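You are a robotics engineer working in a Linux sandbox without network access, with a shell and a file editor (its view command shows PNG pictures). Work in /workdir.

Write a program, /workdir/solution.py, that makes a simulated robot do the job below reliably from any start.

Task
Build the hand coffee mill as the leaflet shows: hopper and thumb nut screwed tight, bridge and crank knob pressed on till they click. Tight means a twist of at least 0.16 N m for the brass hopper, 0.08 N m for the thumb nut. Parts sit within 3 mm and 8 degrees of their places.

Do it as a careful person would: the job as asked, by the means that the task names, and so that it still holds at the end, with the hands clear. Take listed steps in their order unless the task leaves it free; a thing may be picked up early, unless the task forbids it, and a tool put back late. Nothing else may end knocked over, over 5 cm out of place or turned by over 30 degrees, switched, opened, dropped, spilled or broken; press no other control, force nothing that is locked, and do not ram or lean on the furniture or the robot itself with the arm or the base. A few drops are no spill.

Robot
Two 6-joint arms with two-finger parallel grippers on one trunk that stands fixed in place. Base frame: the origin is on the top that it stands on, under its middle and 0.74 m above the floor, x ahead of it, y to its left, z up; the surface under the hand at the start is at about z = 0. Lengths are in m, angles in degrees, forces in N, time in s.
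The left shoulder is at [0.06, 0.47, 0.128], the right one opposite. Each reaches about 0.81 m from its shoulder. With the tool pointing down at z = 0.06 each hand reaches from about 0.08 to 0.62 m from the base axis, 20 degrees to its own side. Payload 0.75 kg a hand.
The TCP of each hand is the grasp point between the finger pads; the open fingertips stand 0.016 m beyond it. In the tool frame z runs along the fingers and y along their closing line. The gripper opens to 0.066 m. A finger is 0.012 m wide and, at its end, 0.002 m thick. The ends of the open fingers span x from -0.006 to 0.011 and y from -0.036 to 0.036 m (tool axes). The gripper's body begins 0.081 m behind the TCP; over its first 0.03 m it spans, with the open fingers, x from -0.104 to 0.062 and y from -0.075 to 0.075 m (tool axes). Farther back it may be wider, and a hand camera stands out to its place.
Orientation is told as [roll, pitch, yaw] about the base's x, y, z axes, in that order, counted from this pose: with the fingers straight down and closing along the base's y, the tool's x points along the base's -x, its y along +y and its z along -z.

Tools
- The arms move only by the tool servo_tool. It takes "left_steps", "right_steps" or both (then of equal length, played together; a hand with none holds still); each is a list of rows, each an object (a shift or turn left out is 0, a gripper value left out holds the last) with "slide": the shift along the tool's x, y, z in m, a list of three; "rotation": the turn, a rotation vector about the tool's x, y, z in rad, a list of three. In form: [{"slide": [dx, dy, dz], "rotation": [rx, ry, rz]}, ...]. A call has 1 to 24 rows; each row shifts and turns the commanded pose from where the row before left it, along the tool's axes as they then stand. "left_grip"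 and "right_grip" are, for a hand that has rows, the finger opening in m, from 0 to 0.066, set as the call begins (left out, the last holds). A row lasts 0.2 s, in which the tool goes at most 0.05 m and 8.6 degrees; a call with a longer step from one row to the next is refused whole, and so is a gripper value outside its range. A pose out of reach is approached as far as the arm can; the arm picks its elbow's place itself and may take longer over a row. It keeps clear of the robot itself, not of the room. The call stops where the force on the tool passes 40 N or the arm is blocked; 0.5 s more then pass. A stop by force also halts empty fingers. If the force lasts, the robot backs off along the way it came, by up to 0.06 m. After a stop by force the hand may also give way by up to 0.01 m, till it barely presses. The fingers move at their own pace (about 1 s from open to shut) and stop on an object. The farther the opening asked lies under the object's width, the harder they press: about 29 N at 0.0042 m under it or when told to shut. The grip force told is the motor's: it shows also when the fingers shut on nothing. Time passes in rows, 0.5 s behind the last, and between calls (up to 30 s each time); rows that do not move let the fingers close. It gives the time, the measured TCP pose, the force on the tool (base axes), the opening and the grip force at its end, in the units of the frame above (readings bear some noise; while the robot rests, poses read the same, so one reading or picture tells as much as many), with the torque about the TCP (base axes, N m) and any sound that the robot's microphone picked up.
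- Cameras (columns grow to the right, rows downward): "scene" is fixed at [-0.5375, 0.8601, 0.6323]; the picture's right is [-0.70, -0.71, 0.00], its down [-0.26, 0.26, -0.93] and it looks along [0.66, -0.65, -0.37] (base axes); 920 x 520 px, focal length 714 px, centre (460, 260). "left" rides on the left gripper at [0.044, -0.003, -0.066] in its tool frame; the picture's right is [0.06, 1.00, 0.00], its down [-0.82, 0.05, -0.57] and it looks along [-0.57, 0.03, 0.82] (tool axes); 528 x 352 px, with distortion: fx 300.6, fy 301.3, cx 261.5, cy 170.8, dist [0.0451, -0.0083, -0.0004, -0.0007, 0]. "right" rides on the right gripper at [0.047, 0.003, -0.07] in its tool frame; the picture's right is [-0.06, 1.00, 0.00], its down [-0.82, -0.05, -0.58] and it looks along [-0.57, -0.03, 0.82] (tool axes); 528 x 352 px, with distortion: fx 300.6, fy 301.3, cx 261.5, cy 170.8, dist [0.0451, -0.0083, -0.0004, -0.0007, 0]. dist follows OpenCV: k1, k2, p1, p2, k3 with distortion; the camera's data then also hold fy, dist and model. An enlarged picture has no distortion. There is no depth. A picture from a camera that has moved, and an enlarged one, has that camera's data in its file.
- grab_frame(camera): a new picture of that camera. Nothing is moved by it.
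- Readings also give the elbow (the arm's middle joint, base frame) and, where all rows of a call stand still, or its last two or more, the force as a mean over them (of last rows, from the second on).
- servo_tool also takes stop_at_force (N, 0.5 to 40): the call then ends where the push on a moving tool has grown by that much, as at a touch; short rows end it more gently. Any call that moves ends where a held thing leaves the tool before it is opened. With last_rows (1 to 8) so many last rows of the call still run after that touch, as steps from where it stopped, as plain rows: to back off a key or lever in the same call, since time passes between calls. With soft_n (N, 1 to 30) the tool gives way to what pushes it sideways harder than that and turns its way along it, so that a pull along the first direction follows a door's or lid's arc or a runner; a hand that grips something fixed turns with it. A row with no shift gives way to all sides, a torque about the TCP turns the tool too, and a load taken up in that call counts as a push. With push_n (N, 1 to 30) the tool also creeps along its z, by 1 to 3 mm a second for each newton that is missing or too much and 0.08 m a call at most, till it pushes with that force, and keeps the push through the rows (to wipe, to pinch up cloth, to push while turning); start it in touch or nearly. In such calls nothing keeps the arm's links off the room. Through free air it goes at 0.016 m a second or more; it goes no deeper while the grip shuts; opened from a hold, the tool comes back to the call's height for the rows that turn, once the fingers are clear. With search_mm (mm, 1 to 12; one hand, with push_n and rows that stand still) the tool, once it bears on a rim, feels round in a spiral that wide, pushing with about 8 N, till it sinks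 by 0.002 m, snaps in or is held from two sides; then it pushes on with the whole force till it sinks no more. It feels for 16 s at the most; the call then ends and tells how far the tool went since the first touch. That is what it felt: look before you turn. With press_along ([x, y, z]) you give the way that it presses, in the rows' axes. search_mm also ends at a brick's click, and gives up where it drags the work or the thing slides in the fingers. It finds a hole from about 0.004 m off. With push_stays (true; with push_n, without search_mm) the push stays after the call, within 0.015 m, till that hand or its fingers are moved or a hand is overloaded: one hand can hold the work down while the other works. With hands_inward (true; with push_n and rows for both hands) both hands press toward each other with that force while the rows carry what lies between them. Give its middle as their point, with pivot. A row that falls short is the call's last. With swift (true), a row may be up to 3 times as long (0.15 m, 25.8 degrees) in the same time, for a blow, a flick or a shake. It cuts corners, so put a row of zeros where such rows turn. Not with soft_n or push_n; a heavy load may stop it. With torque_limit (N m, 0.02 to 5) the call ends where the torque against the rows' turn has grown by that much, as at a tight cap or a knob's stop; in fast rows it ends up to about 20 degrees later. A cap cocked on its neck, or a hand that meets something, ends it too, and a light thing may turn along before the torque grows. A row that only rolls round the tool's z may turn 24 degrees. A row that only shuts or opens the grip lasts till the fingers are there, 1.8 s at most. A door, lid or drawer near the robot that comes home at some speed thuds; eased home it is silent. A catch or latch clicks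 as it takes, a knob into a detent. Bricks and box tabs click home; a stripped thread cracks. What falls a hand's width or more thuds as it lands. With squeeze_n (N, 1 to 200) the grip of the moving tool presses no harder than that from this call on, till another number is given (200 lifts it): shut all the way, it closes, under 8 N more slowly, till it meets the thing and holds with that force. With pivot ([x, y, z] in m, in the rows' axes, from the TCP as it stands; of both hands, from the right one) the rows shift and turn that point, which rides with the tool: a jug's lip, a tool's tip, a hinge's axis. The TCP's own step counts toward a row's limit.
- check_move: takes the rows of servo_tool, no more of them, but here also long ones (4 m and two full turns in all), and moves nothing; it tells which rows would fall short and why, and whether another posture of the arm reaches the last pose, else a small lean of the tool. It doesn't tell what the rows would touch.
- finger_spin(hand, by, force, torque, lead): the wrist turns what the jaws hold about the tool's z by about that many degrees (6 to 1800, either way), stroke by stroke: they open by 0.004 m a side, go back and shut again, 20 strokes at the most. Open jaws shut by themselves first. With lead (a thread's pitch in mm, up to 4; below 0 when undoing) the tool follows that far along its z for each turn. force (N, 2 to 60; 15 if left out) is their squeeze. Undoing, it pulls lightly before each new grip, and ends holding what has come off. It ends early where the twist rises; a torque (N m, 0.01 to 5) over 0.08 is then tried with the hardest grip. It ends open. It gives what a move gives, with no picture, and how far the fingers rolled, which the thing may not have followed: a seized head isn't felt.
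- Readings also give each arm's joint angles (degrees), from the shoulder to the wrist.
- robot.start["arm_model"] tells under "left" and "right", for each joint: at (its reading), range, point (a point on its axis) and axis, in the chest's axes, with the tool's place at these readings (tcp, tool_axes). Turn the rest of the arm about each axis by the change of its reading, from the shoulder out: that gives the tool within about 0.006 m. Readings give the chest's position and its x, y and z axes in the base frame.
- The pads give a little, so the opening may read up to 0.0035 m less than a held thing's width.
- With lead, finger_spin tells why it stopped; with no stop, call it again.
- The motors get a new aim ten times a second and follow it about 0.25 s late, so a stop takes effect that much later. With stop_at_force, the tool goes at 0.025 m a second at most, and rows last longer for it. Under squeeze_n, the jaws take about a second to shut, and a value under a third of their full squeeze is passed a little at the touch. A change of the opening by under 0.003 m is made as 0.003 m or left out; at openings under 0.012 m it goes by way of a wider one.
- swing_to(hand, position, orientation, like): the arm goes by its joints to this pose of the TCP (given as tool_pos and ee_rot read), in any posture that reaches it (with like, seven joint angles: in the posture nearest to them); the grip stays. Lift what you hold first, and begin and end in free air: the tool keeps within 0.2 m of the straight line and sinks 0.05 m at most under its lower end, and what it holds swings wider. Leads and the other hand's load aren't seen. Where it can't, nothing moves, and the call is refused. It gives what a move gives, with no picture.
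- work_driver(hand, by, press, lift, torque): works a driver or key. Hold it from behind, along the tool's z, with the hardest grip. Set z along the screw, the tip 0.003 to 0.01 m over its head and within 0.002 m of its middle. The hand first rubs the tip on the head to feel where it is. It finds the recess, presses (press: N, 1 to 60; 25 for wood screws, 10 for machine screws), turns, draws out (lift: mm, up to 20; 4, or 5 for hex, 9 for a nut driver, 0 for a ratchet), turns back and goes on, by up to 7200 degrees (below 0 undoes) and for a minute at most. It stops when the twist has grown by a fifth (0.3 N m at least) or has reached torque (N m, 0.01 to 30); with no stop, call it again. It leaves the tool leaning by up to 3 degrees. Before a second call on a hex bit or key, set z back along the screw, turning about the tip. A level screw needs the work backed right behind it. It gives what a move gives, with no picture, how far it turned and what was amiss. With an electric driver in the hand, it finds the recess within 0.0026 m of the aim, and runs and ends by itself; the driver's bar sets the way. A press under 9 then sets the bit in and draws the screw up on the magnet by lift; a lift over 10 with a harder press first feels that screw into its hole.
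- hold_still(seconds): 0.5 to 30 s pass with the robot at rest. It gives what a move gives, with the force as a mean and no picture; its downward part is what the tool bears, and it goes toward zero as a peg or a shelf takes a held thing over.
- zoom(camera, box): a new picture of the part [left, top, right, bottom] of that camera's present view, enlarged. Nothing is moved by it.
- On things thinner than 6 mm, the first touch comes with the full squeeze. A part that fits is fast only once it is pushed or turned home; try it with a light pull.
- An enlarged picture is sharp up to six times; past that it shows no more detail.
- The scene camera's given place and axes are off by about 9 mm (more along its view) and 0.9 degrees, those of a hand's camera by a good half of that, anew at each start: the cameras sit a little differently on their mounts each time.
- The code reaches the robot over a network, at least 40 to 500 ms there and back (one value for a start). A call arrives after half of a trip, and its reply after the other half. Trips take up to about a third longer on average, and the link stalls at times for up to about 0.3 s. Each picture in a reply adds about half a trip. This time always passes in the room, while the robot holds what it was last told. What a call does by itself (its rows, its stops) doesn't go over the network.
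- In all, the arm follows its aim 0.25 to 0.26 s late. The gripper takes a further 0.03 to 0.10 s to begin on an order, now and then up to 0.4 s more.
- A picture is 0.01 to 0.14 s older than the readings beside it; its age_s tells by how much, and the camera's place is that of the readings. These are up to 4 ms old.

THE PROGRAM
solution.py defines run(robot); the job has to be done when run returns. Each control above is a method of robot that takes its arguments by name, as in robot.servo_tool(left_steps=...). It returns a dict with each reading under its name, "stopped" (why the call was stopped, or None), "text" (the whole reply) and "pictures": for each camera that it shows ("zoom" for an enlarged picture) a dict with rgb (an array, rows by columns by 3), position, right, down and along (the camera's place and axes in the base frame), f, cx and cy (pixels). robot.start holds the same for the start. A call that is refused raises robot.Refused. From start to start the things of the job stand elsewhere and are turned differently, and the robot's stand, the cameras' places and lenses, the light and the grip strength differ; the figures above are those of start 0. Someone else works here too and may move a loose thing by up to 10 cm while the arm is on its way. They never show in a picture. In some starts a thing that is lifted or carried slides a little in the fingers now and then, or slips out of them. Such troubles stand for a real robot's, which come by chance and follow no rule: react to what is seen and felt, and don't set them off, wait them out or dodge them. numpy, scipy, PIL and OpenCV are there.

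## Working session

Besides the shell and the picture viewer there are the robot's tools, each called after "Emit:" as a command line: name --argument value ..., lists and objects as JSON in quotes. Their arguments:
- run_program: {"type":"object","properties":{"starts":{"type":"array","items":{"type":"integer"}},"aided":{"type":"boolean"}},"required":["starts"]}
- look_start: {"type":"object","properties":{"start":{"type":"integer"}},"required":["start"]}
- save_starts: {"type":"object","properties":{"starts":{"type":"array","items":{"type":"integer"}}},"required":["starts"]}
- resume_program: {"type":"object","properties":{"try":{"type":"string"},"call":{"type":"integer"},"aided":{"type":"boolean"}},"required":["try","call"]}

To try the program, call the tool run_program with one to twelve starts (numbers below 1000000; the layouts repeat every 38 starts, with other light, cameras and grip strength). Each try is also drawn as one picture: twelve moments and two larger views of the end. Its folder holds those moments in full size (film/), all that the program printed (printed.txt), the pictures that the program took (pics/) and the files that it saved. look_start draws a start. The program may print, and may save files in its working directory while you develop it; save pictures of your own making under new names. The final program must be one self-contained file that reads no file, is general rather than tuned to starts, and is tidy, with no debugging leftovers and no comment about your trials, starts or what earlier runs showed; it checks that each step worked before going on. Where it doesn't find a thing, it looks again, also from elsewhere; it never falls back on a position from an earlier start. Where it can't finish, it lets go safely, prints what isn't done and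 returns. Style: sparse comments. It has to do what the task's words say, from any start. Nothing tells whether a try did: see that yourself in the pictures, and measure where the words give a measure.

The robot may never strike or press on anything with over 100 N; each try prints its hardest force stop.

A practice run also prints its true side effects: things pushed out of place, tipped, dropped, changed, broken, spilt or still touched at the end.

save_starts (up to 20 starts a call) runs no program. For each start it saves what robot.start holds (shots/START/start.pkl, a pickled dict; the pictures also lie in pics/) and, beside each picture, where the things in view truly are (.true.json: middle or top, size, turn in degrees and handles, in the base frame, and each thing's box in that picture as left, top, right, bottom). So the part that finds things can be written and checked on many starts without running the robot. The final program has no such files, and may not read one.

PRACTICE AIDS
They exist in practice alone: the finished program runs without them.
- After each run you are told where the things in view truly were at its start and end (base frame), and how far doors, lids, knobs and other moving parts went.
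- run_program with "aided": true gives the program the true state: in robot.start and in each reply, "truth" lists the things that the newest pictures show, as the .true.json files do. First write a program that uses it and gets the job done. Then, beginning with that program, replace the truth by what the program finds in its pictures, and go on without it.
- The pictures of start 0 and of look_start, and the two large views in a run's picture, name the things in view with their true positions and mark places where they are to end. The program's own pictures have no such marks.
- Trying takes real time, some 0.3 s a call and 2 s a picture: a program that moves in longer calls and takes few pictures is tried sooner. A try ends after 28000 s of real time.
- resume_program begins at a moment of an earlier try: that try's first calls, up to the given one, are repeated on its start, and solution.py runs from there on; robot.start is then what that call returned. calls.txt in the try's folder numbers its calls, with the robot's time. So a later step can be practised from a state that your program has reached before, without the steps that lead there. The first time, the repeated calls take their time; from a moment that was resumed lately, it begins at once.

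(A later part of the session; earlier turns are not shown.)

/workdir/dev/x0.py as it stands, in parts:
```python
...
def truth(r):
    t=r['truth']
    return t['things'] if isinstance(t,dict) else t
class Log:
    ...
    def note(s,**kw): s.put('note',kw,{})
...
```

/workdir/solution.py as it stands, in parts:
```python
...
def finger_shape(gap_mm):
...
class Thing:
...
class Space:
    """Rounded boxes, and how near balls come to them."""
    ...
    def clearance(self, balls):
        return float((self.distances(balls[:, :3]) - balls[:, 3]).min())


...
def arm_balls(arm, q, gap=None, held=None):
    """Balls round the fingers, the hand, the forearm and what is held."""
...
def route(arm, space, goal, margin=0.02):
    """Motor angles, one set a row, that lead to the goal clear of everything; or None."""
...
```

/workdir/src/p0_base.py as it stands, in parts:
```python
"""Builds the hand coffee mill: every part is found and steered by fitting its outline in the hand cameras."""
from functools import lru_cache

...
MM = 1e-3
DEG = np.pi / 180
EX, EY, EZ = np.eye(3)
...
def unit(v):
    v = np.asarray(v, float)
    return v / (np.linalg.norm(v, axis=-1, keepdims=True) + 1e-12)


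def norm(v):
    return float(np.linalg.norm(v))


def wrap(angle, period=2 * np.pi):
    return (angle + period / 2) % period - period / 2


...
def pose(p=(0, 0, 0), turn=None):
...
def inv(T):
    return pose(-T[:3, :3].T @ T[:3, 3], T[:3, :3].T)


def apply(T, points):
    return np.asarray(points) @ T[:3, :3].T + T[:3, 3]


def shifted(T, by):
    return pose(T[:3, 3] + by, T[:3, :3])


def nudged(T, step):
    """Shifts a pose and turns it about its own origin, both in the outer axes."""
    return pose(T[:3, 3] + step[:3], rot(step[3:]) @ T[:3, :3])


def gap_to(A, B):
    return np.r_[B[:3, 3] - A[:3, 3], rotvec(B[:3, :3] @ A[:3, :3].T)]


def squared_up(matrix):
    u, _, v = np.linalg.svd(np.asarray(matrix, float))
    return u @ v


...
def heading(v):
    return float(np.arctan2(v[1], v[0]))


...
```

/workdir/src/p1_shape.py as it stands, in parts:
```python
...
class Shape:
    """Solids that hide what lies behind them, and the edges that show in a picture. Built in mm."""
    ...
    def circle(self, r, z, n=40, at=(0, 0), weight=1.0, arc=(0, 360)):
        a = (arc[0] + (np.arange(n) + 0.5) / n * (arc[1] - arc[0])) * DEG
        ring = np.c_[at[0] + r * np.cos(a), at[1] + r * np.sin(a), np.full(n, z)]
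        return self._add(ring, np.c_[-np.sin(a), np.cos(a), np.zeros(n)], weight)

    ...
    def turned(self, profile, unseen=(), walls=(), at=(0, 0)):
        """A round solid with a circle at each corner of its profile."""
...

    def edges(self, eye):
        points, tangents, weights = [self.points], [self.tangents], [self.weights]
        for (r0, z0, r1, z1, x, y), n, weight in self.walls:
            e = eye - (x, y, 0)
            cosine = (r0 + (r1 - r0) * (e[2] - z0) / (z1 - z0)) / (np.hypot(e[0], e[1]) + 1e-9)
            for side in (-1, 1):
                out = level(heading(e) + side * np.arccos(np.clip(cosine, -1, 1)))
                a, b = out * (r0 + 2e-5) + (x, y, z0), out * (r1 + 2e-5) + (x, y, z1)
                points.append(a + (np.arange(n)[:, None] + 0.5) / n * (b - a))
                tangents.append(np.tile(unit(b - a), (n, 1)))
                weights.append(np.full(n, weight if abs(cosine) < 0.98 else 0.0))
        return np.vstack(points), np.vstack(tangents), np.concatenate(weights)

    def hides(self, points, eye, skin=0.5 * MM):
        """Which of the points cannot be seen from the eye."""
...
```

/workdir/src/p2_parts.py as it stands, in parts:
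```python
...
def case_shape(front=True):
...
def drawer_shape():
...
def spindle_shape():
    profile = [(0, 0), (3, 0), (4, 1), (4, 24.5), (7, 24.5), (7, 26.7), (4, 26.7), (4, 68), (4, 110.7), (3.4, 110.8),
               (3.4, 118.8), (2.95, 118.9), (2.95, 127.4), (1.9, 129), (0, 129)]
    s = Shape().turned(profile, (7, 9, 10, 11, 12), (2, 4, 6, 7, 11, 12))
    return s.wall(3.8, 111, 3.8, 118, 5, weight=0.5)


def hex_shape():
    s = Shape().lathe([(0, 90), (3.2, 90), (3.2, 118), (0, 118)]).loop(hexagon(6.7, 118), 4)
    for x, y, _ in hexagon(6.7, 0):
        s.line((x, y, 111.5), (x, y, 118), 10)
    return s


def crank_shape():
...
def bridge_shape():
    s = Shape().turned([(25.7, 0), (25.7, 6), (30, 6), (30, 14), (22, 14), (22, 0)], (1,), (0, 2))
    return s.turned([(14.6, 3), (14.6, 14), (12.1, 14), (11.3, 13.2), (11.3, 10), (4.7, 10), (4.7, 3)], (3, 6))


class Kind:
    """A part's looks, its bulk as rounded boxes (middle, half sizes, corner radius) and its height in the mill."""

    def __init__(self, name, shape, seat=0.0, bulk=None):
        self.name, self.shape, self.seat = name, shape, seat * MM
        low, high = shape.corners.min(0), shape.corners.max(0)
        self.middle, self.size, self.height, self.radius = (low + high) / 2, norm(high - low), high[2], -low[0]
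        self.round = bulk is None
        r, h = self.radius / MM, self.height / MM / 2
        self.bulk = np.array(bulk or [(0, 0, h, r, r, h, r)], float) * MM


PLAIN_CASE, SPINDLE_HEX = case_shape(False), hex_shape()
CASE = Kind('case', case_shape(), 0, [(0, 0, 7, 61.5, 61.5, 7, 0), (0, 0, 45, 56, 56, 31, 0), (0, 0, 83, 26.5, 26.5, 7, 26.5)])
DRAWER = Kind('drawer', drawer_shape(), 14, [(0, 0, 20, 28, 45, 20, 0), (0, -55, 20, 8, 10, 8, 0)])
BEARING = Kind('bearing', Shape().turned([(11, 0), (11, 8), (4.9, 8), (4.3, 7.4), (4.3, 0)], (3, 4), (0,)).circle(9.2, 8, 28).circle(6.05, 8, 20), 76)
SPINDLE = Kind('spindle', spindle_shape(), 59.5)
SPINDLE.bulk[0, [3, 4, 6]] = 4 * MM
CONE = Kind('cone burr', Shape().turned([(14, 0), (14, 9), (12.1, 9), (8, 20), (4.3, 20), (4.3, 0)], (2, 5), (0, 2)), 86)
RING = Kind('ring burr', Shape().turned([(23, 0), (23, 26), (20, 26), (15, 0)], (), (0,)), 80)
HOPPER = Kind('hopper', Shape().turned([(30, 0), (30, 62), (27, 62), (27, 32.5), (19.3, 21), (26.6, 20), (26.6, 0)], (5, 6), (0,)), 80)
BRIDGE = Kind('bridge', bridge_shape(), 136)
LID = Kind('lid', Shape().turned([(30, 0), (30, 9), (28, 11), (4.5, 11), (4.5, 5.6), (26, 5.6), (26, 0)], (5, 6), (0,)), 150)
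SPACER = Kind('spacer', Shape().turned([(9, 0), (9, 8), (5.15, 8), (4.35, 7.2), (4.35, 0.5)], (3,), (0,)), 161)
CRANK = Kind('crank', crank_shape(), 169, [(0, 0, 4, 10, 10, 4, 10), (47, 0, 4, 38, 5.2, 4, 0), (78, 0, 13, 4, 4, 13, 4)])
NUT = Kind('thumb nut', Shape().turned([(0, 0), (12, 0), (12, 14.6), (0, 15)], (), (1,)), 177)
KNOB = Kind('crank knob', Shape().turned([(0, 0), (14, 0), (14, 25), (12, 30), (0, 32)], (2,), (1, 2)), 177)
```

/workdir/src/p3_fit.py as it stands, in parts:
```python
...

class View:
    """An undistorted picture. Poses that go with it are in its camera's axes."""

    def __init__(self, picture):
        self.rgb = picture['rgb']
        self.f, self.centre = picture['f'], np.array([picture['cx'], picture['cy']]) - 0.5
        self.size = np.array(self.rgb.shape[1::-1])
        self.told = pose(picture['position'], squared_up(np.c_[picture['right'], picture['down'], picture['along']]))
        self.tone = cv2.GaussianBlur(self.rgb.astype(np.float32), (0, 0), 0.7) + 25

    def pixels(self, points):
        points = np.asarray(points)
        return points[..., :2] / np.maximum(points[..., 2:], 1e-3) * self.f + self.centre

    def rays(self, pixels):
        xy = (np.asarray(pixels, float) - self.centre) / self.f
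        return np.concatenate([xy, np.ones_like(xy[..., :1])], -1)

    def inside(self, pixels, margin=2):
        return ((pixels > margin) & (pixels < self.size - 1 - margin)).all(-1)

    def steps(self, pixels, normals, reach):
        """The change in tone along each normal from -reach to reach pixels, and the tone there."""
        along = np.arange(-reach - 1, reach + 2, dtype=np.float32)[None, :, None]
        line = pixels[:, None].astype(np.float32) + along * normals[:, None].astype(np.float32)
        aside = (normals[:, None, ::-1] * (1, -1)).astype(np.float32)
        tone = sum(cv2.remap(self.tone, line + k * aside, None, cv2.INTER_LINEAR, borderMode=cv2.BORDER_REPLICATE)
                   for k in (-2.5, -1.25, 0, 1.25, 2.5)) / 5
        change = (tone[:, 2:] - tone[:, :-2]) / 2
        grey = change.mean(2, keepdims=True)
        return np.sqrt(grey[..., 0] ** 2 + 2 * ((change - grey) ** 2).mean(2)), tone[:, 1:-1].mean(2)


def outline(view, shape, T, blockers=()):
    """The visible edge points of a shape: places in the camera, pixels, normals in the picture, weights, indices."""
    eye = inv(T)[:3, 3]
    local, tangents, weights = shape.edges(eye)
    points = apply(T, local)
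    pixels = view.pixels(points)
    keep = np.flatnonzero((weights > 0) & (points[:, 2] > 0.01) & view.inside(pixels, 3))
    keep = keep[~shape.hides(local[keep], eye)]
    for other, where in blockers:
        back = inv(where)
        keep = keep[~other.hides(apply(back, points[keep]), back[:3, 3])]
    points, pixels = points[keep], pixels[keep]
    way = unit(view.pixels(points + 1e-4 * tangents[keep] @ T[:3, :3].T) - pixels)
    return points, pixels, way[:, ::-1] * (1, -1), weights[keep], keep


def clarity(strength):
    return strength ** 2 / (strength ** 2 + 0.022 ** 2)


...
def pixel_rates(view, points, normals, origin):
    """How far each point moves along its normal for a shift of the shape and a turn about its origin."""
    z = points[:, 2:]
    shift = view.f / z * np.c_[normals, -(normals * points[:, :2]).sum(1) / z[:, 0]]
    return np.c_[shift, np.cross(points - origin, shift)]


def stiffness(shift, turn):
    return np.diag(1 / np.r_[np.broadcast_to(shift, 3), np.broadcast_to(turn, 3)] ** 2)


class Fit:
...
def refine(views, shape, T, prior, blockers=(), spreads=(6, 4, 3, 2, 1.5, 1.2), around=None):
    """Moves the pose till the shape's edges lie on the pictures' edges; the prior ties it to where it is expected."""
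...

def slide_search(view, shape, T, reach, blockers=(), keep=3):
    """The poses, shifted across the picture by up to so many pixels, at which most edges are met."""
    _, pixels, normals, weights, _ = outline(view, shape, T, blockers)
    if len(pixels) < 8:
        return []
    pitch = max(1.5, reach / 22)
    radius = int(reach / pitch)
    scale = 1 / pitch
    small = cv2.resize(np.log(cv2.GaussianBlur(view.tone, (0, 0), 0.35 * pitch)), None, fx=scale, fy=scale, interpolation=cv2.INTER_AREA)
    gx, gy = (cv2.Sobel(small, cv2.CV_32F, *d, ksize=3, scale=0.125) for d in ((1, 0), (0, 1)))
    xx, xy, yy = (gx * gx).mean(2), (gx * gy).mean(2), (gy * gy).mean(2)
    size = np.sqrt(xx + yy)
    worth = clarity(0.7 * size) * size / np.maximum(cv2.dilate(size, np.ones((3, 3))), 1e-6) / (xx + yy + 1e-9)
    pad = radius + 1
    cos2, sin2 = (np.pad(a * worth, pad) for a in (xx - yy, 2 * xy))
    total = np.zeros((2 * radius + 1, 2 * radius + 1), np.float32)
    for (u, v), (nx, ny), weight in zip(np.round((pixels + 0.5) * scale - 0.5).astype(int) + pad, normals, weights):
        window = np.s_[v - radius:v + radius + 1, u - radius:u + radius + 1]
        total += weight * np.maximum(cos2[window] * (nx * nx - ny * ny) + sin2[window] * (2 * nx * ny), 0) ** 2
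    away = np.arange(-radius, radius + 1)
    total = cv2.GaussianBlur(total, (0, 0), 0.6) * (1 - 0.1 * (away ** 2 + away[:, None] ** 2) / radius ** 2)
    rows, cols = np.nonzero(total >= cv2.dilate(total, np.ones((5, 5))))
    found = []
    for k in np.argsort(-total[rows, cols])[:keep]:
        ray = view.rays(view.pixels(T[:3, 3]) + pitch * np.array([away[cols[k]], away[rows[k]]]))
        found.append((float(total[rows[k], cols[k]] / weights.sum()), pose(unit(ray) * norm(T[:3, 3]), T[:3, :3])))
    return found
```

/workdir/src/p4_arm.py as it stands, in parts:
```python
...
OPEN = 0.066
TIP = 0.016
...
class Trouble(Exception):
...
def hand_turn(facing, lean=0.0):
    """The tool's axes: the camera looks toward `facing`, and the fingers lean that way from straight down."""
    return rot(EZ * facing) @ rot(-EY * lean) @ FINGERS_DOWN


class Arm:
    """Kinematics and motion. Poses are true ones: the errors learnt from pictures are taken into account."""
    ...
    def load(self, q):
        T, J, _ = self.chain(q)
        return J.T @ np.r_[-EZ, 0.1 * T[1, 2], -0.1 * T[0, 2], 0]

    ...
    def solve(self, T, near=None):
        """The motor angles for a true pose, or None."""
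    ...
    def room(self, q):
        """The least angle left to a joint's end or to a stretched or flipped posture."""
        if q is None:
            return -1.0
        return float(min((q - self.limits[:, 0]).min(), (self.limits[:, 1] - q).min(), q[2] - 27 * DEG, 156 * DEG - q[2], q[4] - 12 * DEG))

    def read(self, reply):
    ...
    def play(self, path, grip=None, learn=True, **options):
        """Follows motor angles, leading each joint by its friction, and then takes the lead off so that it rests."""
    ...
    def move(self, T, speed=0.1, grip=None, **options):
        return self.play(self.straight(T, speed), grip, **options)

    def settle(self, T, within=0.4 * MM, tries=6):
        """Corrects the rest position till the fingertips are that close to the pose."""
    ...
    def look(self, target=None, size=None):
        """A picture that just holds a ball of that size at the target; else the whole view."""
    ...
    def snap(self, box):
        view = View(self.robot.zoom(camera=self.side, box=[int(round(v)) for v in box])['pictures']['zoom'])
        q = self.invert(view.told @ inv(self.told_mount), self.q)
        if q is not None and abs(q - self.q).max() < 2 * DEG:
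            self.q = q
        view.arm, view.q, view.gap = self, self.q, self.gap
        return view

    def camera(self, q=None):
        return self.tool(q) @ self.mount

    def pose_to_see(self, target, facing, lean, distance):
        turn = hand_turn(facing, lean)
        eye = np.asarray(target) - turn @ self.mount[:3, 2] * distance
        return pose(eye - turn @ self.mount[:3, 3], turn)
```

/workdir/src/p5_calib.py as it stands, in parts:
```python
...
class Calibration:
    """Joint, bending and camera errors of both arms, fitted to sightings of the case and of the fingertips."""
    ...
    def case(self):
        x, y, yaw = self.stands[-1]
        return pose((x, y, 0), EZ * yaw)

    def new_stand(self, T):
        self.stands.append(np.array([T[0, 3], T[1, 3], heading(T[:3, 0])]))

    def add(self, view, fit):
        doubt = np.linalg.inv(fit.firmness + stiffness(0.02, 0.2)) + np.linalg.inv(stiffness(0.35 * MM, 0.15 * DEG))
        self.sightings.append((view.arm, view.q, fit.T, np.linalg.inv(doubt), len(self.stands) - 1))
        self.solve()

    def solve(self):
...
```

```bash
cd /workdir; python3 - <<'E'
s=open('src/p3_fit.py').read()
a=s.index('class View:'); b=s.index('    def inside(')
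s=s[:a]+'''class View:
    """An undistorted picture, the camera's pose and what of the robot stands in the way."""

    def __init__(self, picture):
        self.rgb = picture['rgb']
        self.f, self.centre = picture['f'], np.array([picture['cx'], picture['cy']]) - 0.5
        self.size = np.array(self.rgb.shape[1::-1])
        self.told = pose(picture['position'], squared_up(np.c_[picture['right'], picture['down'], picture['along']]))
        self.camera, self.blockers = self.told, []
        self.tone = cv2.GaussianBlur(self.rgb.astype(np.float32), (0, 0), 0.7) + 25

    @property
    def eye(self):
        return self.camera[:3, 3]

    def local(self, points):
        return (np.asarray(points) - self.eye) @ self.camera[:3, :3]

    def pixels(self, points):
        points = self.local(points)
        return points[..., :2] / np.maximum(points[..., 2:], 1e-3) * self.f + self.centre

    def rays(self, pixels):
        xy = (np.asarray(pixels, float) - self.centre) / self.f
        return unit(np.concatenate([xy, np.ones_like(xy[..., :1])], -1) @ self.camera[:3, :3].T)

    def at_height(self, pixels, z):
        rays = self.rays(pixels)
        return self.eye + rays * ((z - self.eye[2]) / np.minimum(rays[..., 2:], -0.02))

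'''+s[b:]
a=s.index('def outline('); b=s.index('def clarity(')
s=s[:a]+'''def outline(view, shape, T, blockers=()):
    """The visible edge points of a shape: places, pixels, normals in the picture, weights and indices."""
    eye = apply(inv(T), view.eye)
    local, tangents, weights = shape.edges(eye)
    points = apply(T, local)
    pixels = view.pixels(points)
    keep = np.flatnonzero((weights > 0) & (view.local(points)[:, 2] > 0.01) & view.inside(pixels, 3))
    keep = keep[~shape.hides(local[keep], eye)]
    for other, where in [*view.blockers, *blockers]:
        back = inv(where)
        keep = keep[~other.hides(apply(back, points[keep]), apply(back, view.eye))]
    points, pixels = points[keep], pixels[keep]
    way = unit(view.pixels(points + 1e-4 * tangents[keep] @ T[:3, :3].T) - pixels)
    return points, pixels, way[:, ::-1] * (1, -1), weights[keep], keep


'''+s[b:]
s=s.replace('''    z = points[:, 2:]
    shift = view.f / z * np.c_[normals, -(normals * points[:, :2]).sum(1) / z[:, 0]]
''','''    local = view.local(points)
    shift = view.f / local[:, 2:] * np.c_[normals, -(normals * local[:, :2]).sum(1) / local[:, 2]] @ view.camera[:3, :3].T
''')
s=s.replace('''def slide_search(view, shape, T, reach, blockers=(), keep=3):''','''def slide_search(view, shape, T, reach, blockers=(), keep=3, same_height=False):''')
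s=s.replace('''    _, pixels, normals, weights, _ = outline(view, shape, T, blockers)
    if len(pixels) < 8:''','''    points, pixels, normals, weights, _ = outline(view, shape, T, blockers)
    if len(pixels) < 8:''')
a=s.index("    found = []\n")
s=s[:a]+'''    anchor, found = points.mean(0), []
    for k in np.argsort(-total[rows, cols])[:keep]:
        pixel = view.pixels(anchor) + pitch * np.array([away[cols[k]], away[rows[k]]])
        there = view.at_height(pixel, anchor[2]) if same_height else view.eye + view.rays(pixel) * norm(anchor - view.eye)
        found.append((float(total[rows[k], cols[k]] / weights.sum()), shifted(T, there - anchor)))
    return found


def match(view, shape, T, prior, reach, blockers=(), same_height=False):
    """The best fit within a distance of the expected pose."""
    scale = view.f / norm(apply(T, shape.corners.mean(0)) - view.eye)
    spreads = (6, 4, 3, 2, 1.5, 1.2)
    starts = [T] + [start for _, start in slide_search(view, shape, T, min(reach * scale, 170), blockers, 2, same_height)]
    fits = [refine([view], shape, start, prior, blockers, spreads, nudged(start, np.r_[0, 0, T[2, 3] - start[2, 3], 0, 0, 0])) for start in starts]
    return max(fits, key=lambda fit: fit.score * min(fit.count, 40))
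'''
open('src/p3_fit.py','w').write(s)

s=open('src/p4_arm.py').read()
s=s.replace('''        view.arm, view.q, view.gap = self, self.q, self.gap
        return view
''','''        view.arm, view.q, view.tool, view.camera = self, self.q, self.tool(), self.camera()
        view.blockers = [(finger_shape(round(self.gap / MM, 1)), view.tool)]
        return view
''')
open('src/p4_arm.py','w').write(s)

s=open('src/p5_calib.py').read()
s=s.replace('''        doubt = np.linalg.inv(fit.firmness + stiffness(0.02, 0.2)) + np.linalg.inv(stiffness(0.35 * MM, 0.15 * DEG))
        self.sightings.append((view.arm, view.q, fit.T, np.linalg.inv(doubt), len(self.stands) - 1))
        self.solve()
''','''        self.sightings.append((view.arm, view.q, *self.in_camera(view, fit, 0.35 * MM, 0.15 * DEG), len(self.stands) - 1))
        self.solve()

    def add_tips(self, view, fit):
        self.tips[view.arm] = self.in_camera(view, fit, 0.15 * MM, 0.15 * DEG)
        self.solve()

    @staticmethod
    def in_camera(view, fit, shift, turn):
        axes = np.kron(np.eye(2), view.camera[:3, :3])
        doubt = np.linalg.inv(axes.T @ fit.firmness @ axes + stiffness(0.02, 0.2)) + np.linalg.inv(stiffness(shift, turn))
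        return inv(view.camera) @ fit.T, np.linalg.inv(doubt)
''')
open('src/p5_calib.py','w').write(s)

s=open('src/p2_parts.py').read()
a=s.index('class Kind:')
s=s[:a]+'''class Kind:
    """A part: its looks, its bulk as rounded boxes (middle, half sizes, corner radius) and its height in the mill.

    A grip is (x, y, width, height of the fingertips, direction of the hand or None for any).
    """

    def __init__(self, name, shape, seat, tips=(), grips=(), bulk=None):
        self.name, self.shape, self.seat = name, shape, seat * MM
        low, high = shape.corners.min(0), shape.corners.max(0)
        self.middle, self.size, self.height, self.radius = (low + high) / 2, norm(high - low), high[2], -low[0]
        self.round = not grips
        r, h = self.radius / MM, self.height / MM / 2
        self.bulk = np.array(bulk or [(0, 0, h, r, r, h, r)], float) * MM
        self.grips = list(grips) or [(0, 0, 2 * self.bulk[0, 3] / MM, tip, None) for tip in tips]


def round_part(profile, unseen=(), walls=(0,)):
    return Shape().turned(profile, unseen, walls)


PLAIN_CASE, SPINDLE_HEX = case_shape(False), hex_shape()
CASE = Kind('case', case_shape(), 0, grips=[(0, 0, 53, 81.5, None)],
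            bulk=[(0, 0, 7, 61.5, 61.5, 7, 0), (0, 0, 45, 56, 56, 31, 0), (0, 0, 83, 26.5, 26.5, 7, 26.5)])
DRAWER = Kind('drawer', drawer_shape(), 14, grips=[(0, y, 56, 20, way) for y in (-28, -18) for way in (90, -90)],
              bulk=[(0, 0, 20, 28, 45, 20, 0), (0, -55, 20, 8, 10, 8, 0)])
BEARING = Kind('bearing', round_part([(11, 0), (11, 8), (4.9, 8), (4.3, 7.4), (4.3, 0)], (3, 4)).circle(9.2, 8, 28).circle(6.05, 8, 20), 76, [3])
SPINDLE = Kind('spindle', spindle_shape(), 59.5, [55, 75], bulk=[(0, 0, 64.5, 4, 4, 64.5, 4)])
CONE = Kind('cone burr', round_part([(14, 0), (14, 9), (12.1, 9), (8, 20), (4.3, 20), (4.3, 0)], (2, 5), (0, 2)), 86, [2.5])
RING = Kind('ring burr', round_part([(23, 0), (23, 26), (20, 26), (15, 0)]), 80, [16])
HOPPER = Kind('hopper', round_part([(30, 0), (30, 62), (27, 62), (27, 32.5), (19.3, 21), (26.6, 20), (26.6, 0)], (5, 6)), 80, [28])
BRIDGE = Kind('bridge', bridge_shape(), 136, [7.5])
LID = Kind('lid', round_part([(30, 0), (30, 9), (28, 11), (4.5, 11), (4.5, 5.6), (26, 5.6), (26, 0)], (5, 6)), 150, [2.5])
SPACER = Kind('spacer', round_part([(9, 0), (9, 8), (5.15, 8), (4.35, 7.2), (4.35, 0.5)], (3,)), 161, [2])
CRANK = Kind('crank', crank_shape(), 169, grips=[(x, 0, 10.4, 1.8, way) for x in (20, 35) for way in (0, 180)],
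             bulk=[(0, 0, 4, 10, 10, 4, 10), (47, 0, 3.5, 38, 5.2, 3.5, 0), (78, 0, 13, 4, 4, 13, 4)])
NUT = Kind('thumb nut', round_part([(0, 0), (12, 0), (12, 14.6), (0, 15)], (), (1,)), 177, [4])
KNOB = Kind('crank knob', round_part([(0, 0), (14, 0), (14, 25), (12, 30), (0, 32)], (2,), (1, 2)), 177, [10])
'''
open('src/p2_parts.py','w').write(s)
E
cat > src/p7_bench.py <<'E'


# ---------------------------------------------------------------- looking, taking and putting down

SITE = np.array([0.195, 0.0, 0.0])
FLAT = stiffness((0.02, 0.02, 1.5 * MM), (0.5 * DEG, 0.5 * DEG, 10 * DEG))
FREE = stiffness(0.01, 10 * DEG)


def box(middle, half, corner=0.0):
    return np.eye(4), np.r_[middle, half, corner]


def grip_pose(grip, way, lean):
    """The tool's pose on a part, with the lowest corner of the fingers at the grip's height."""
    x = 2 + 7 * np.sin(lean)
    height = grip[3] + 3 * np.cos(lean) + max((11 - x) * np.sin(lean), (-6 - x) * np.sin(lean))
    return pose(np.array([grip[0], grip[1], height]) * MM, hand_turn(way, lean)) @ pose((-x * MM, 0, 3 * MM - TIP))


class Bench:
    def __init__(self, robot):
        self.robot = robot
        self.arms = self.left, self.right = [Arm(robot, side) for side in ('left', 'right')]
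        self.calibration = Calibration(self.arms)
        self.case, self.loose, self.built, self.boards = None, [], [], []
        self.room = [box((0, 0, -0.5), (2, 2, 0.5)), box((0, -1.095, 0), (2, 0.5, 2)), box((0, 0, 0), (0.06, 0.06, 1), 0.06)]
        for arm in self.arms:
            self.room += [box(arm.shoulder * (1, 1, 0), (0.105, 0.105, 0.022), 0.04), box(arm.shoulder * (1, 1, 0), (0.07, 0.07, 0.16), 0.07)]

    def mill(self):
        return [self.case] + [Thing(part.kind, self.case.T @ part.T) for part in self.built] if self.case else []

    def space(self, arm, without=()):
        things = [thing for thing in self.loose + self.mill() if thing not in without]
        other = self.right if arm is self.left else self.left
        balls = [ball for ball in arm_balls(other, other.q) if ball[3] > 0.03] + [np.r_[other.tool()[:3, 3], 0.045]]
        return Space(self.room + self.boards + [(thing.T, bulk) for thing in things for bulk in thing.kind.bulk]
                     + [box(ball[:3], [ball[3]] * 3, ball[3]) for ball in balls])

    def shapes(self, without=()):
        return [(thing.kind.shape, thing.T) for thing in self.loose + self.mill() if thing not in without]

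    def go(self, arm, goal, grip=None, without=()):
        path = route(arm, self.space(arm, without), goal)
        if path is None:
            raise Trouble('no free way for the %s arm' % arm.side)
        stop = arm.play(path, grip)
        if stop:
            raise Trouble('the %s arm was stopped: %s' % (arm.side, stop))

    def park(self, arm):
        self.go(arm, arm.solve(pose((0.33, 0.39 * arm.sign, 0.26), hand_turn(-0.3 * arm.sign))))

    def vantage(self, arm, target, distance, turn=0.0, lean=0.0):
        """A free posture from which the camera sees the target, as near as may be to the one asked for."""
        space, facing = self.space(arm), heading(target - arm.shoulder) + turn
        options = product((0, 20, -20, 45, -45, 90, -90), (0, 10, -10, 20, -20, 32), (0, 0.03, 0.06, 0.1))
        for aside, more, farther in sorted(options, key=lambda o: abs(o[0]) / 2 + abs(o[1]) + 400 * o[2]):
            q = arm.solve(arm.pose_to_see(target, facing + aside * DEG, lean + more * DEG, distance + farther))
            if arm.room(q) > 3 * DEG and space.clearance(arm_balls(arm, q, held=arm.held)) > 0.018:
                return q
        raise Trouble('no place to look from')

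    def learn_fingers(self, arm):
        views = []
        for gap in (0.02, OPEN):
            arm.grip(gap)
            views.append(arm.snap([110, 20, 418, 225]))
        tool, firmness = views[0].tool, None
        for spread in (14, 10, 8, 6, 4, 3, 2, 1.5, 1.2):
            fits = []
            for view in views:
                seen = copy(view)
                seen.blockers = []
                fits.append(refine([seen], view.blockers[0][0].bare(), tool, stiffness(5 * MM, 0.5 * DEG), (), (spread,), views[0].tool))
            firmness = sum(fit.firmness for fit in fits)
            prior = stiffness(5 * MM, 0.5 * DEG)
            tool = nudged(tool, np.linalg.solve(firmness + 2 * prior, sum((fit.firmness + prior) @ gap_to(tool, fit.T) for fit in fits)))
        print('fingers', arm.side, [round(fit.score, 2) for fit in fits], gap_to(views[0].tool, tool) * 1000)
        self.calibration.add_tips(views[0], Fit(tool, 1, 0, firmness))

    def sight_case(self, arm, turn=0.0, lean=0.0, distance=0.24, first=False):
        self.go(arm, self.vantage(arm, self.case.middle, distance, turn, lean))
        view = arm.look(self.case.middle, 0.2 if first else 0.17)
        fits = []
        for scale in (0.93, 1, 1.07) if first else (1,):
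            guess = shifted(self.case.T, (scale - 1) * (self.case.middle - view.eye))
            fits += [refine([view], CASE.shape, start, FREE, (), (12, 10, 8, 6, 5, 4, 3, 2, 1.5, 1.2))
                     for _, start in slide_search(view, CASE.shape, guess, 70)]
        fit = max(fits, key=lambda fit: fit.score)
        print('case', arm.side, round(fit.score, 2), gap_to(self.case.T, fit.T) / np.r_[[MM] * 3, [DEG] * 3])
        self.calibration.add(view, fit)
        self.case.T = self.calibration.case

    def plan_grips(self, arm, thing, usable=lambda held: 0.0, leans=(0, 8, -8, 16, -16, 25, -25, 35, -35)):
        """The best free grip: the postures over it and on it, the opening, and the part's pose in the hand."""
        space, best = self.space(arm, [thing]), None
        for lean in np.array(leans) * DEG:
            for rank, grip in enumerate(thing.kind.grips):
                cost = abs(lean) / DEG + 2 * rank
                for way in np.arange(0, 360, 15) * DEG if grip[4] is None else [grip[4] * DEG]:
                    if best and best[0] < cost:
                        break
                    G = grip_pose(grip, way, lean)
                    on = arm.solve(thing.T @ G)
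                    rise = thing.kind.height - grip[3] * MM + 0.015
                    over = arm.solve(shifted(thing.T @ G, thing.T[:3, 2] * min(rise, 0.05)), on) if arm.room(on) > 0 else None
                    if arm.room(over) <= 0:
                        continue
                    for spare in (12, 7):
                        opening = min((grip[2] + spare) * MM, OPEN)
                        free = min(space.clearance(arm_balls(arm, q, opening)) for q in (on, (on + over) / 2, over))
                        if free > 0.6 * MM:
                            total = (cost + 12 - spare + 3 * max(3 - free / MM, 0) + abs(on[5]) / DEG / 40 + abs(on[3]) / DEG / 20
                                     + max(12 - arm.room(over) / DEG, 0) / 2)
                            if not best or total < best[0]:
                                total += usable(inv(G))
                                if total < (best[0] if best else np.inf):
                                    best = total, over, on, opening, G
        return best and best[1:]

    def see_thing(self, arm, thing, prior=FREE, reach=0.012):
        view = arm.look(thing.middle, thing.kind.size + 2 * reach)
        fit = match(view, thing.kind.shape, thing.T, prior, reach, self.shapes([thing]), True)
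        print('see', thing.kind.name, round(fit.score, 2), fit.count, gap_to(thing.T, fit.T) / np.r_[[MM] * 3, [DEG] * 3])
        self.robot.note(view=(thing.kind.name, fit.T, view.camera))
        return fit

    def see_held(self, arm):
        held, tool = arm.held, arm.tool()
        view = arm.look(apply(tool, held.middle), held.kind.size + 0.012)
        axes = np.kron(np.eye(2), view.tool[:3, :3])
        prior = axes @ stiffness((4 * MM, 1 * MM, 4 * MM), (2 * DEG, 8 * DEG, 3 * DEG)) @ axes.T
        fit = match(view, held.kind.shape, view.tool @ held.T, prior, 0.004)
        print('held', held.kind.name, round(fit.score, 2), fit.count, gap_to(held.T, inv(view.tool) @ fit.T) / np.r_[[MM] * 3, [DEG] * 3], 'gap', arm.gap)
        self.robot.note(view=(held.kind.name, fit.T, view.camera))
        held.T = inv(view.tool) @ fit.T
        return fit

    def take(self, arm, thing, usable=lambda held: 0.0, lift=0.02):
        self.go(arm, self.vantage(arm, thing.middle, 0.15 + 0.5 * thing.kind.size), OPEN)
        thing.T = self.see_thing(arm, thing, FLAT).T
        over, on, opening, G = self.plan_grips(arm, thing, usable)
        self.go(arm, over, opening)
        thing.T = self.see_thing(arm, thing, FLAT, 0.004).T
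        goal, up = thing.T @ G, thing.T[:3, 2]
        arm.settle(shifted(goal, up * ((arm.tool()[:3, 3] - goal[:3, 3]) @ up)), 0.8 * MM, 3)
        arm.move(goal, 0.05)
        arm.settle(goal, 0.6 * MM, 3)
        print('at grip', gap_to(arm.tool(), goal)[:3] / MM)
        held = Thing(thing.kind, inv(arm.tool()) @ thing.T)
        arm.grip(0)
        if thing in self.loose:
            self.loose.remove(thing)
        arm.held = held
        arm.move(shifted(arm.tool(), lift * EZ), 0.05, learn=False)
        self.see_held(arm)
E
sed -i 's/^from functools import lru_cache$/from copy import copy\nfrom functools import lru_cache\nfrom itertools import product/' src/p0_base.py
python3 - <<'E'
s=open('/workdir/src/p1_shape.py').read()
s=s.replace("""    def edges(self, eye):""","""    def bare(self):
        edges = copy(self)
        edges.hulls = []
        return edges

    def edges(self, eye):""")
open('/workdir/src/p1_shape.py','w').write(s)
E
cat > dev/h.py <<'E'
import pickle,types,glob
np.set_printoptions(precision=2,suppress=True,linewidth=200)
KN={'mill case':CASE,'grounds drawer':DRAWER,'ball bearing':BEARING,'spindle':SPINDLE,'cone burr':CONE,'ring burr':RING,'brass hopper':HOPPER,'bearing bridge':BRIDGE,'hopper lid':LID,'spacer':SPACER,'crank':CRANK,'thumb nut':NUT,'crank knob':KNOB}
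KINDS_BY={k.name:k for k in KN.values()}
def tpose(t):
    k=KN[t['name']]; return pose(t['centre'],[0,0,t['yaw']*DEG])@pose(-k.middle)
class Pk(pickle.Pickler):
    def persistent_id(s,o):
        if isinstance(o,Kind): return ('kind',o.name)
        if isinstance(o,Log): return ('robot',)
        if isinstance(o,type) and globals().get(o.__name__) is o and o.__module__==__name__: return ('class',o.__name__)
def checkpoint(b,tag):
    for a in b.arms: a.reply={k:v for k,v in a.reply.items() if k not in('pictures','scene','left','right')}
    Pk(open(f'ck_{tag}.pkl','wb')).dump((b,b.robot.n)); print('CHECKPOINT',tag,b.robot.n)
def restore(robot,run,tag):
    class Up(pickle.Unpickler):
        def persistent_load(s,p): return KINDS_BY[p[1]] if p[0]=='kind' else robot if p[0]=='robot' else globals()[p[1]]
    b,n=Up(open(glob.glob(f'/workdir/runs/{run:03d}_*/ck_{tag}.pkl')[0],'rb')).load(); robot.n=n
    return b
def from_truth(b,robot):
    seen={}
    for t in truth(robot.start): seen[(t['name'],tuple(t['centre']))]=t
    for t in seen.values():
        if t['name']=='mill case': b.case=Thing(CASE,tpose(t)); b.calibration.new_stand(b.case.T)
        elif t['name'] in KN:
            b.loose.append(Thing(KN[t['name']],tpose(t)))
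            if t['name']=='spindle': b.boards.append(box((*t['centre'][:2],0.017),(0.0105,0.0105,0.017),0.0105))
        elif 'board' in t['name']: b.boards.append((pose((*t['centre'][:2],0),EZ*t['yaw']*DEG),np.r_[0,0,0.0045,0.13,0.14,0.0045,0]))
    b.room.append(box((0.68,-0.28,0),(0.17,0.22,0.27)))
def tell(b,*names):
    r=b.robot.grab_frame(camera='scene')
    for t in truth(r):
        if t['name'] in names: print('   TRUE',t['name'],np.array(t['centre'])*1000,'yaw',t['yaw'],'tilt',t['tilt'],{k:v for k,v in t.items() if k not in('name','centre','size','yaw','tilt','box')})
def extra(r):
    return [l for l in r['text'].split('\n') if not l.startswith(('left_','right_','chest','time','left joints','right joints'))]
def fz(arm,tag=''):
    print('  ',tag,'tcp',arm.tool()[:3,3]*1000,'F',arm.force,'tq',arm.reply[arm.side+'_torque'],'gap',arm.gap,arm.reply[arm.side+'_gripper_force'],extra(arm.reply))
E
cat > dev/build.py <<'E'
import glob,sys
src=''.join(open(f).read() for f in sorted(glob.glob('/workdir/src/p*.py')))
if len(sys.argv)>1:
    src+='\n\nimport sys; sys.path.insert(0,"/workdir/dev")\nfrom x0 import Log,truth\n'+open('/workdir/dev/h.py').read()+''.join(open(f).read() for f in sys.argv[1:])
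open('/workdir/solution.py','w').write(src.rstrip()+'\n')
compile(src,'solution.py','exec')
E
cat > dev/t3.py <<'E'
def run(robot):
    robot=Log(robot); b=Bench(robot); from_truth(b,robot)
    for arm in b.arms: b.learn_fingers(arm)
    b.park(b.right)
    for arm in b.arms:
        for k,(turn,lean,d) in enumerate([(0,10,.26),(55,10,.25),(-50,5,.24),(90,25,.25),(0,35,.27)]):
            b.sight_case(arm,turn*DEG*arm.sign,lean*DEG,d,k==0)
        print(arm.errors[:6]/DEG,arm.errors[6:9]/MM,arm.errors[9:]/DEG)
        b.park(arm)
    checkpoint(b,'cal')
    arm=b.right; case=b.case
    turn=wrap(90*DEG-heading(case.T[:3,0]))
    def usable(held): return 0 if arm.room(arm.solve(pose(SITE,EZ*90*DEG)@inv(held)))>0.1 else np.inf
    over,on,opening,G=b.plan_grips(arm,case,usable); print(on/DEG,G)
    b.go(arm,over,opening); fz(arm,'over')
    arm.settle(shifted(case.T@G,EZ*0.02),0.8*MM); arm.move(case.T@G,0.04); arm.settle(case.T@G,0.6*MM); fz(arm,'on')
    held=inv(arm.tool())@case.T
    arm.grip(0); fz(arm,'shut'); arm.read(robot.hold_still(seconds=0.5)); fz(arm,'shut'); tell(b,'mill case')
    X=arm.tool()
    for z in (3,6,10,15,20,25):
        arm.move(shifted(X,EZ*z*MM),0.03,learn=False); fz(arm,f'lift {z}'); tell(b,'mill case')
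    arm.move(pose(SITE+EZ*0.025,EZ*90*DEG)@inv(held),0.06,learn=False); fz(arm,'site'); tell(b,'mill case')
    arm.move(pose(SITE,EZ*90*DEG)@inv(held),0.03,learn=False); fz(arm,'down'); tell(b,'mill case')
    arm.grip(OPEN); arm.move(shifted(arm.tool(),EZ*0.04),0.05); tell(b,'mill case')
    case.T=pose(SITE,EZ*90*DEG); b.calibration.new_stand(case.T)
    for arm in b.arms[::-1]:
        for k,(turn,lean,d) in enumerate([(0,5,.2),(60,0,.2),(-60,0,.2),(0,0,.26)]):
            b.sight_case(arm,turn*DEG*arm.sign,lean*DEG,d,k==0)
        print(arm.errors[:6]/DEG,arm.errors[6:9]/MM,arm.errors[9:]/DEG,b.calibration.stands)
        b.park(arm)
    checkpoint(b,'site')
E
python3 dev/build.py dev/t3.py
```

```text
(no output)
```

Emit:
run_program --starts '[14]' --aided true

```text
start 14: the program ran to its end; ended at 161 s after 86 calls; force stops 0; side effects: none; picture: runs/011_start14/film.png
truly, at the start (base frame, m): mill case middle [0.332, -0.009, 0.045], turned 43.0 degrees; grounds drawer middle [0.245, 0.271, 0.029], turned -90.0 degrees; ball bearing middle [0.173, 0.213, 0.004], turned 102.0 degrees; ball bearing middle [0.225, 0.183, 0.013], turned -171.0 degrees; spindle middle [0.445, 0.348, 0.074], turned -90.0 degrees; cone burr middle [0.479, 0.391, 0.019], turned 158.0 degrees; ring burr middle [0.496, 0.234, 0.022], turned 116.0 degrees; hopper lid middle [0.27, -0.262, 0.015], turned 105.0 degrees; spacer middle [0.081, -0.3, 0.004], turned -41.0 degrees; crank middle [0.336, -0.197, 0.022], turned 2.0 degrees; brass hopper middle [0.403, 0.252, 0.04], turned -73.0 degrees; bearing bridge middle [0.159, -0.158, 0.007], turned 100.0 degrees; thumb nut middle [0.363, -0.305, 0.017], turned 18.0 degrees; crank knob middle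 [0.42, -0.382, 0.025], turned 144.0 degrees; crank board middle [0.371, -0.256, 0.008], turned -87.0 degrees; burr board middle [0.359, 0.263, 0.017], turned -90.0 degrees
truly, at the end (base frame, m): mill case middle [0.195, -0.011, 0.045], turned 94.0 degrees; grounds drawer middle [0.245, 0.271, 0.029], turned -90.0 degrees; ball bearing middle [0.173, 0.213, 0.004], turned 102.0 degrees; ball bearing middle [0.225, 0.183, 0.013], turned -171.0 degrees; spindle middle [0.445, 0.348, 0.074], turned -90.0 degrees; cone burr middle [0.479, 0.391, 0.019], turned 158.0 degrees; ring burr middle [0.496, 0.234, 0.022], turned 116.0 degrees; hopper lid middle [0.27, -0.262, 0.015], turned 105.0 degrees; spacer middle [0.081, -0.3, 0.004], turned -41.0 degrees; crank middle [0.336, -0.197, 0.022], turned 2.0 degrees; brass hopper middle [0.403, 0.252, 0.04], turned -73.0 degrees; bearing bridge middle [0.159, -0.158, 0.007], turned 100.0 degrees; thumb nut middle [0.363, -0.305, 0.017], turned 18.0 degrees; crank knob middle [0.42, -0.382, 0.025], turned 144.0 degrees; crank board middle [0.371, -0.256, 0.008], turned -87.0 degrees; burr board middle [0.359, 0.263, 0.017], turned -90.0 degrees
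1] tq [0.0, -0.32, -0.08] gap 0.0521 33.1 []
   shut tcp [339.99  -6.97  96.58] F [-0.6  0.8  0.1] tq [0.01, -0.29, -0.09] gap 0.0521 33.1 []
   TRUE mill case [332.  -9.  45.] yaw 43.0 tilt 0 {'foot_top_z': [0.0, 0.09]}
   lift 3 tcp [339.17  -7.75  96.68] F [ 3.9  6.  -0.1] tq [-0.03, 0.2, 0.0] gap 0.0519 32.8 []
   TRUE mill case [331.  -9.  45.] yaw 44.0 tilt 0 {'foot_top_z': [0.0, 0.09]}
   lift 6 tcp [338.42  -9.42  98.22] F [-5.  -7.5 -2.8] tq [0.09, -0.16, -0.06] gap 0.0517 31.7 []
   TRUE mill case [330. -11.  45.] yaw 46.0 tilt 0 {'foot_top_z': [0.0, 0.09]}
   lift 10 tcp [339.63  -9.16  98.32] F [ -3.   -5.6 -10.1] tq [0.16, -0.14, 0.0] gap 0.0517 31.1 []
   TRUE mill case [332. -11.  45.] yaw 46.0 tilt 0 {'foot_top_z': [0.0, 0.09]}
   lift 15 tcp [339.11  -9.35  98.84] F [  2.2   3.4 -10.8] tq [0.02, -0.05, -0.09] gap 0.0517 31.4 []
   TRUE mill case [331. -11.  45.] yaw 46.0 tilt 0 {'foot_top_z': [0.0, 0.091]}
   lift 20 tcp [337.96 -10.94 103.37] F [ -3.7  -8.6 -12.9] tq [0.0, -0.02, 0.02] gap 0.0517 31.3 []
   TRUE mill case [330. -13.  50.] yaw 46.0 tilt 0 {'foot_top_z': [0.005, 0.095]}
   lift 25 tcp [338.48  -9.29 108.97] F [ -7.8 -12.7 -15.8] tq [0.21, -0.15, -0.09] gap 0.0517 31.4 []
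   TRUE mill case [330. -12.  53.] yaw 46.0 tilt 0 {'foot_top_z': [0.008, 0.099]}
   site tcp [199.18  -3.84 100.74] F [  0.2  -3.2 -16. ] tq [0.22, -0.33, 0.0] gap 0.0518 31.4 []
   TRUE mill case [195. -11.  45.] yaw 94.0 tilt 0 {'foot_top_z': [0.0, 0.09]}
   down tcp [198.71  -4.22 100.72] F [1.2 0.  8.7] tq [-0.5, 0.07, -0.17] gap 0.0517 31.6 []
   TRUE mill case [195. -11.  45.] yaw 94.0 tilt 0 {'foot_top_z': [0.0, 0.09]}
   TRUE mill case [195. -11.  45.] yaw 94.0 tilt 0 {'foot_top_z': [0.0, 0.09]}
case right 0.79 [ 5.7  -8.17 -0.12  0.22  0.32  3.05]
case right 0.84 [-0.38 -0.3  -0.57  0.28 -0.29 -0.05]
case right 0.82 [ 0.85  0.45 -0.07  0.05 -0.09 -0.13]
case right 0.83 [0.15 0.33 0.21 0.17 0.22 0.1 ]
[-1.46  0.63 -0.72  1.13  1.3  -1.49] [-1.94 -2.25 12.14] [ 0.02  0.68 -0.23 -0.77  0.6  -1.69  1.98] [array([ 0.34, -0.01,  0.72]), array([ 0.2 , -0.01,  1.62])]
case left 0.79 [ 0.86 -5.04 -0.24 -0.09  0.81 -0.59]
case left 0.81 [-0.37 -0.13 -0.92 -1.27  0.13 -0.06]
case left 0.75 [-0.09 -5.23 -0.78  0.83  0.32 -0.24]
case left 0.82 [-1.1  -2.4  -0.32 -0.04  0.89 -0.47]
[-0.4   0.94 -0.01  0.8   0.47 -2.02] [ 0.48  2.74 -2.38] [-0.06 -0.25 -0.59 -1.12 -0.39 -2.39 -1.93] [array([ 0.33, -0.01,  0.72]), array([ 0.2 , -0.01,  1.62])]
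CHECKPOINT site 86
```

```bash
cd /workdir; head -40 runs/011_start14/printed.txt; cat runs/011_start14/calls.txt | head -5
```

```text
fingers left [0.24, 0.15] [-1.05 -0.88 -3.79 -1.45 -6.42 -9.15]
fingers right [0.97, 0.92] [ -4.73   1.93  11.34 -16.28   5.4  -14.64]
case left 0.78 [ 8.6   1.32  5.7   0.03 -0.93 -0.49]
case left 0.79 [-6.69  1.93 -0.84 -0.65  0.11 -0.23]
case left 0.78 [ 0.73 -1.1  -0.44  0.42 -0.06  0.26]
case left 0.77 [-0.2  -0.41 -0.31  0.23  0.13 -0.2 ]
case left 0.81 [-0.72  3.38  0.6   0.78 -1.72  0.37]
[ 0.1   0.85 -0.11  0.96  0.62 -2.92] [ 1.48  2.71 -2.22] [-0.09 -0.43 -0.52 -1.    0.   -0.61 -2.34]
case right 0.82 [10.23  9.35  3.58  0.88 -1.34  2.27]
case right 0.85 [-3.64 -1.04  1.99  0.68 -0.96  0.01]
case right 0.81 [-0.88 -1.34 -1.18 -0.64  0.9   0.58]
case right 0.82 [-1.65 -1.19  0.32  0.47 -0.42  0.16]
case right 0.81 [ 1.12  0.86 -0.49  0.21  0.19  0.5 ]
[-1.45  0.83 -0.82  1.14  1.25 -1.4 ] [-2.   -2.31 12.15] [-0.02  0.71 -0.22 -0.94  0.48 -3.23  2.65]
CHECKPOINT cal 33
[60.25 40.5  53.47 -1.12 85.18  3.99] [[-0.97 -0.26  0.    0.  ]
 [-0.26  0.97  0.    0.  ]
 [ 0.    0.   -1.    0.1 ]
 [ 0.    0.    0.    1.  ]]
   over tcp [340.07  -8.27 122.99] F [-1.6 -1.6 -0.6] tq [0.05, -0.13, -0.05] gap 0.0658 0.0 []
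   on tcp [339.69  -6.76  96.58] F [4.  8.3 1.4] tq [-0.12, 0.01, -0.09] gap 0.0658 0.0 []
   shut tcp [339.99  -6.97  96.58] F [0.  0.  0.1] tq [0.0, -0.32, -0.08] gap 0.0521 33.1 []
   shut tcp [339.99  -6.97  96.58] F [-0.6  0.8  0.1] tq [0.01, -0.29, -0.09] gap 0.0521 33.1 []
   TRUE mill case [332.  -9.  45.] yaw 43.0 tilt 0 {'foot_top_z': [0.0, 0.09]}
   lift 3 tcp [339.17  -7.75  96.68] F [ 3.9  6.  -0.1] tq [-0.03, 0.2, 0.0] gap 0.0519 32.8 []
   TRUE mill case [331.  -9.  45.] yaw 44.0 tilt 0 {'foot_top_z': [0.0, 0.09]}
   lift 6 tcp [338.42  -9.42  98.22] F [-5.  -7.5 -2.8] tq [0.09, -0.16, -0.06] gap 0.0517 31.7 []
   TRUE mill case [330. -11.  45.] yaw 46.0 tilt 0 {'foot_top_z': [0.0, 0.09]}
   lift 10 tcp [339.63  -9.16  98.32] F [ -3.   -5.6 -10.1] tq [0.16, -0.14, 0.0] gap 0.0517 31.1 []
   TRUE mill case [332. -11.  45.] yaw 46.0 tilt 0 {'foot_top_z': [0.0, 0.09]}
   lift 15 tcp [339.11  -9.35  98.84] F [  2.2   3.4 -10.8] tq [0.02, -0.05, -0.09] gap 0.0517 31.4 []
   TRUE mill case [331. -11.  45.] yaw 46.0 tilt 0 {'foot_top_z': [0.0, 0.091]}
   lift 20 tcp [337.96 -10.94 103.37] F [ -3.7  -8.6 -12.9] tq [0.0, -0.02, 0.02] gap 0.0517 31.3 []
   TRUE mill case [330. -13.  50.] yaw 46.0 tilt 0 {'foot_top_z': [0.005, 0.095]}
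   lift 25 tcp [338.48  -9.29 108.97] F [ -7.8 -12.7 -15.8] tq [0.21, -0.15, -0.09] gap 0.0517 31.4 []
   TRUE mill case [330. -12.  53.] yaw 46.0 tilt 0 {'foot_top_z': [0.008, 0.099]}
   site tcp [199.18  -3.84 100.74] F [  0.2  -3.2 -16. ] tq [0.22, -0.33, 0.0] gap 0.0518 31.4 []
   TRUE mill case [195. -11.  45.] yaw 94.0 tilt 0 {'foot_top_z': [0.0, 0.09]}
   down tcp [198.71  -4.22 100.72] F [1.2 0.  8.7] tq [-0.5, 0.07, -0.17] gap 0.0517 31.6 []
   TRUE mill case [195. -11.  45.] yaw 94.0 tilt 0 {'foot_top_z': [0.0, 0.09]}
1 1.4 s servo_tool
2 1.6 s zoom
3 3.5 s servo_tool
4 3.6 s zoom
5 5.2 s servo_tool
```

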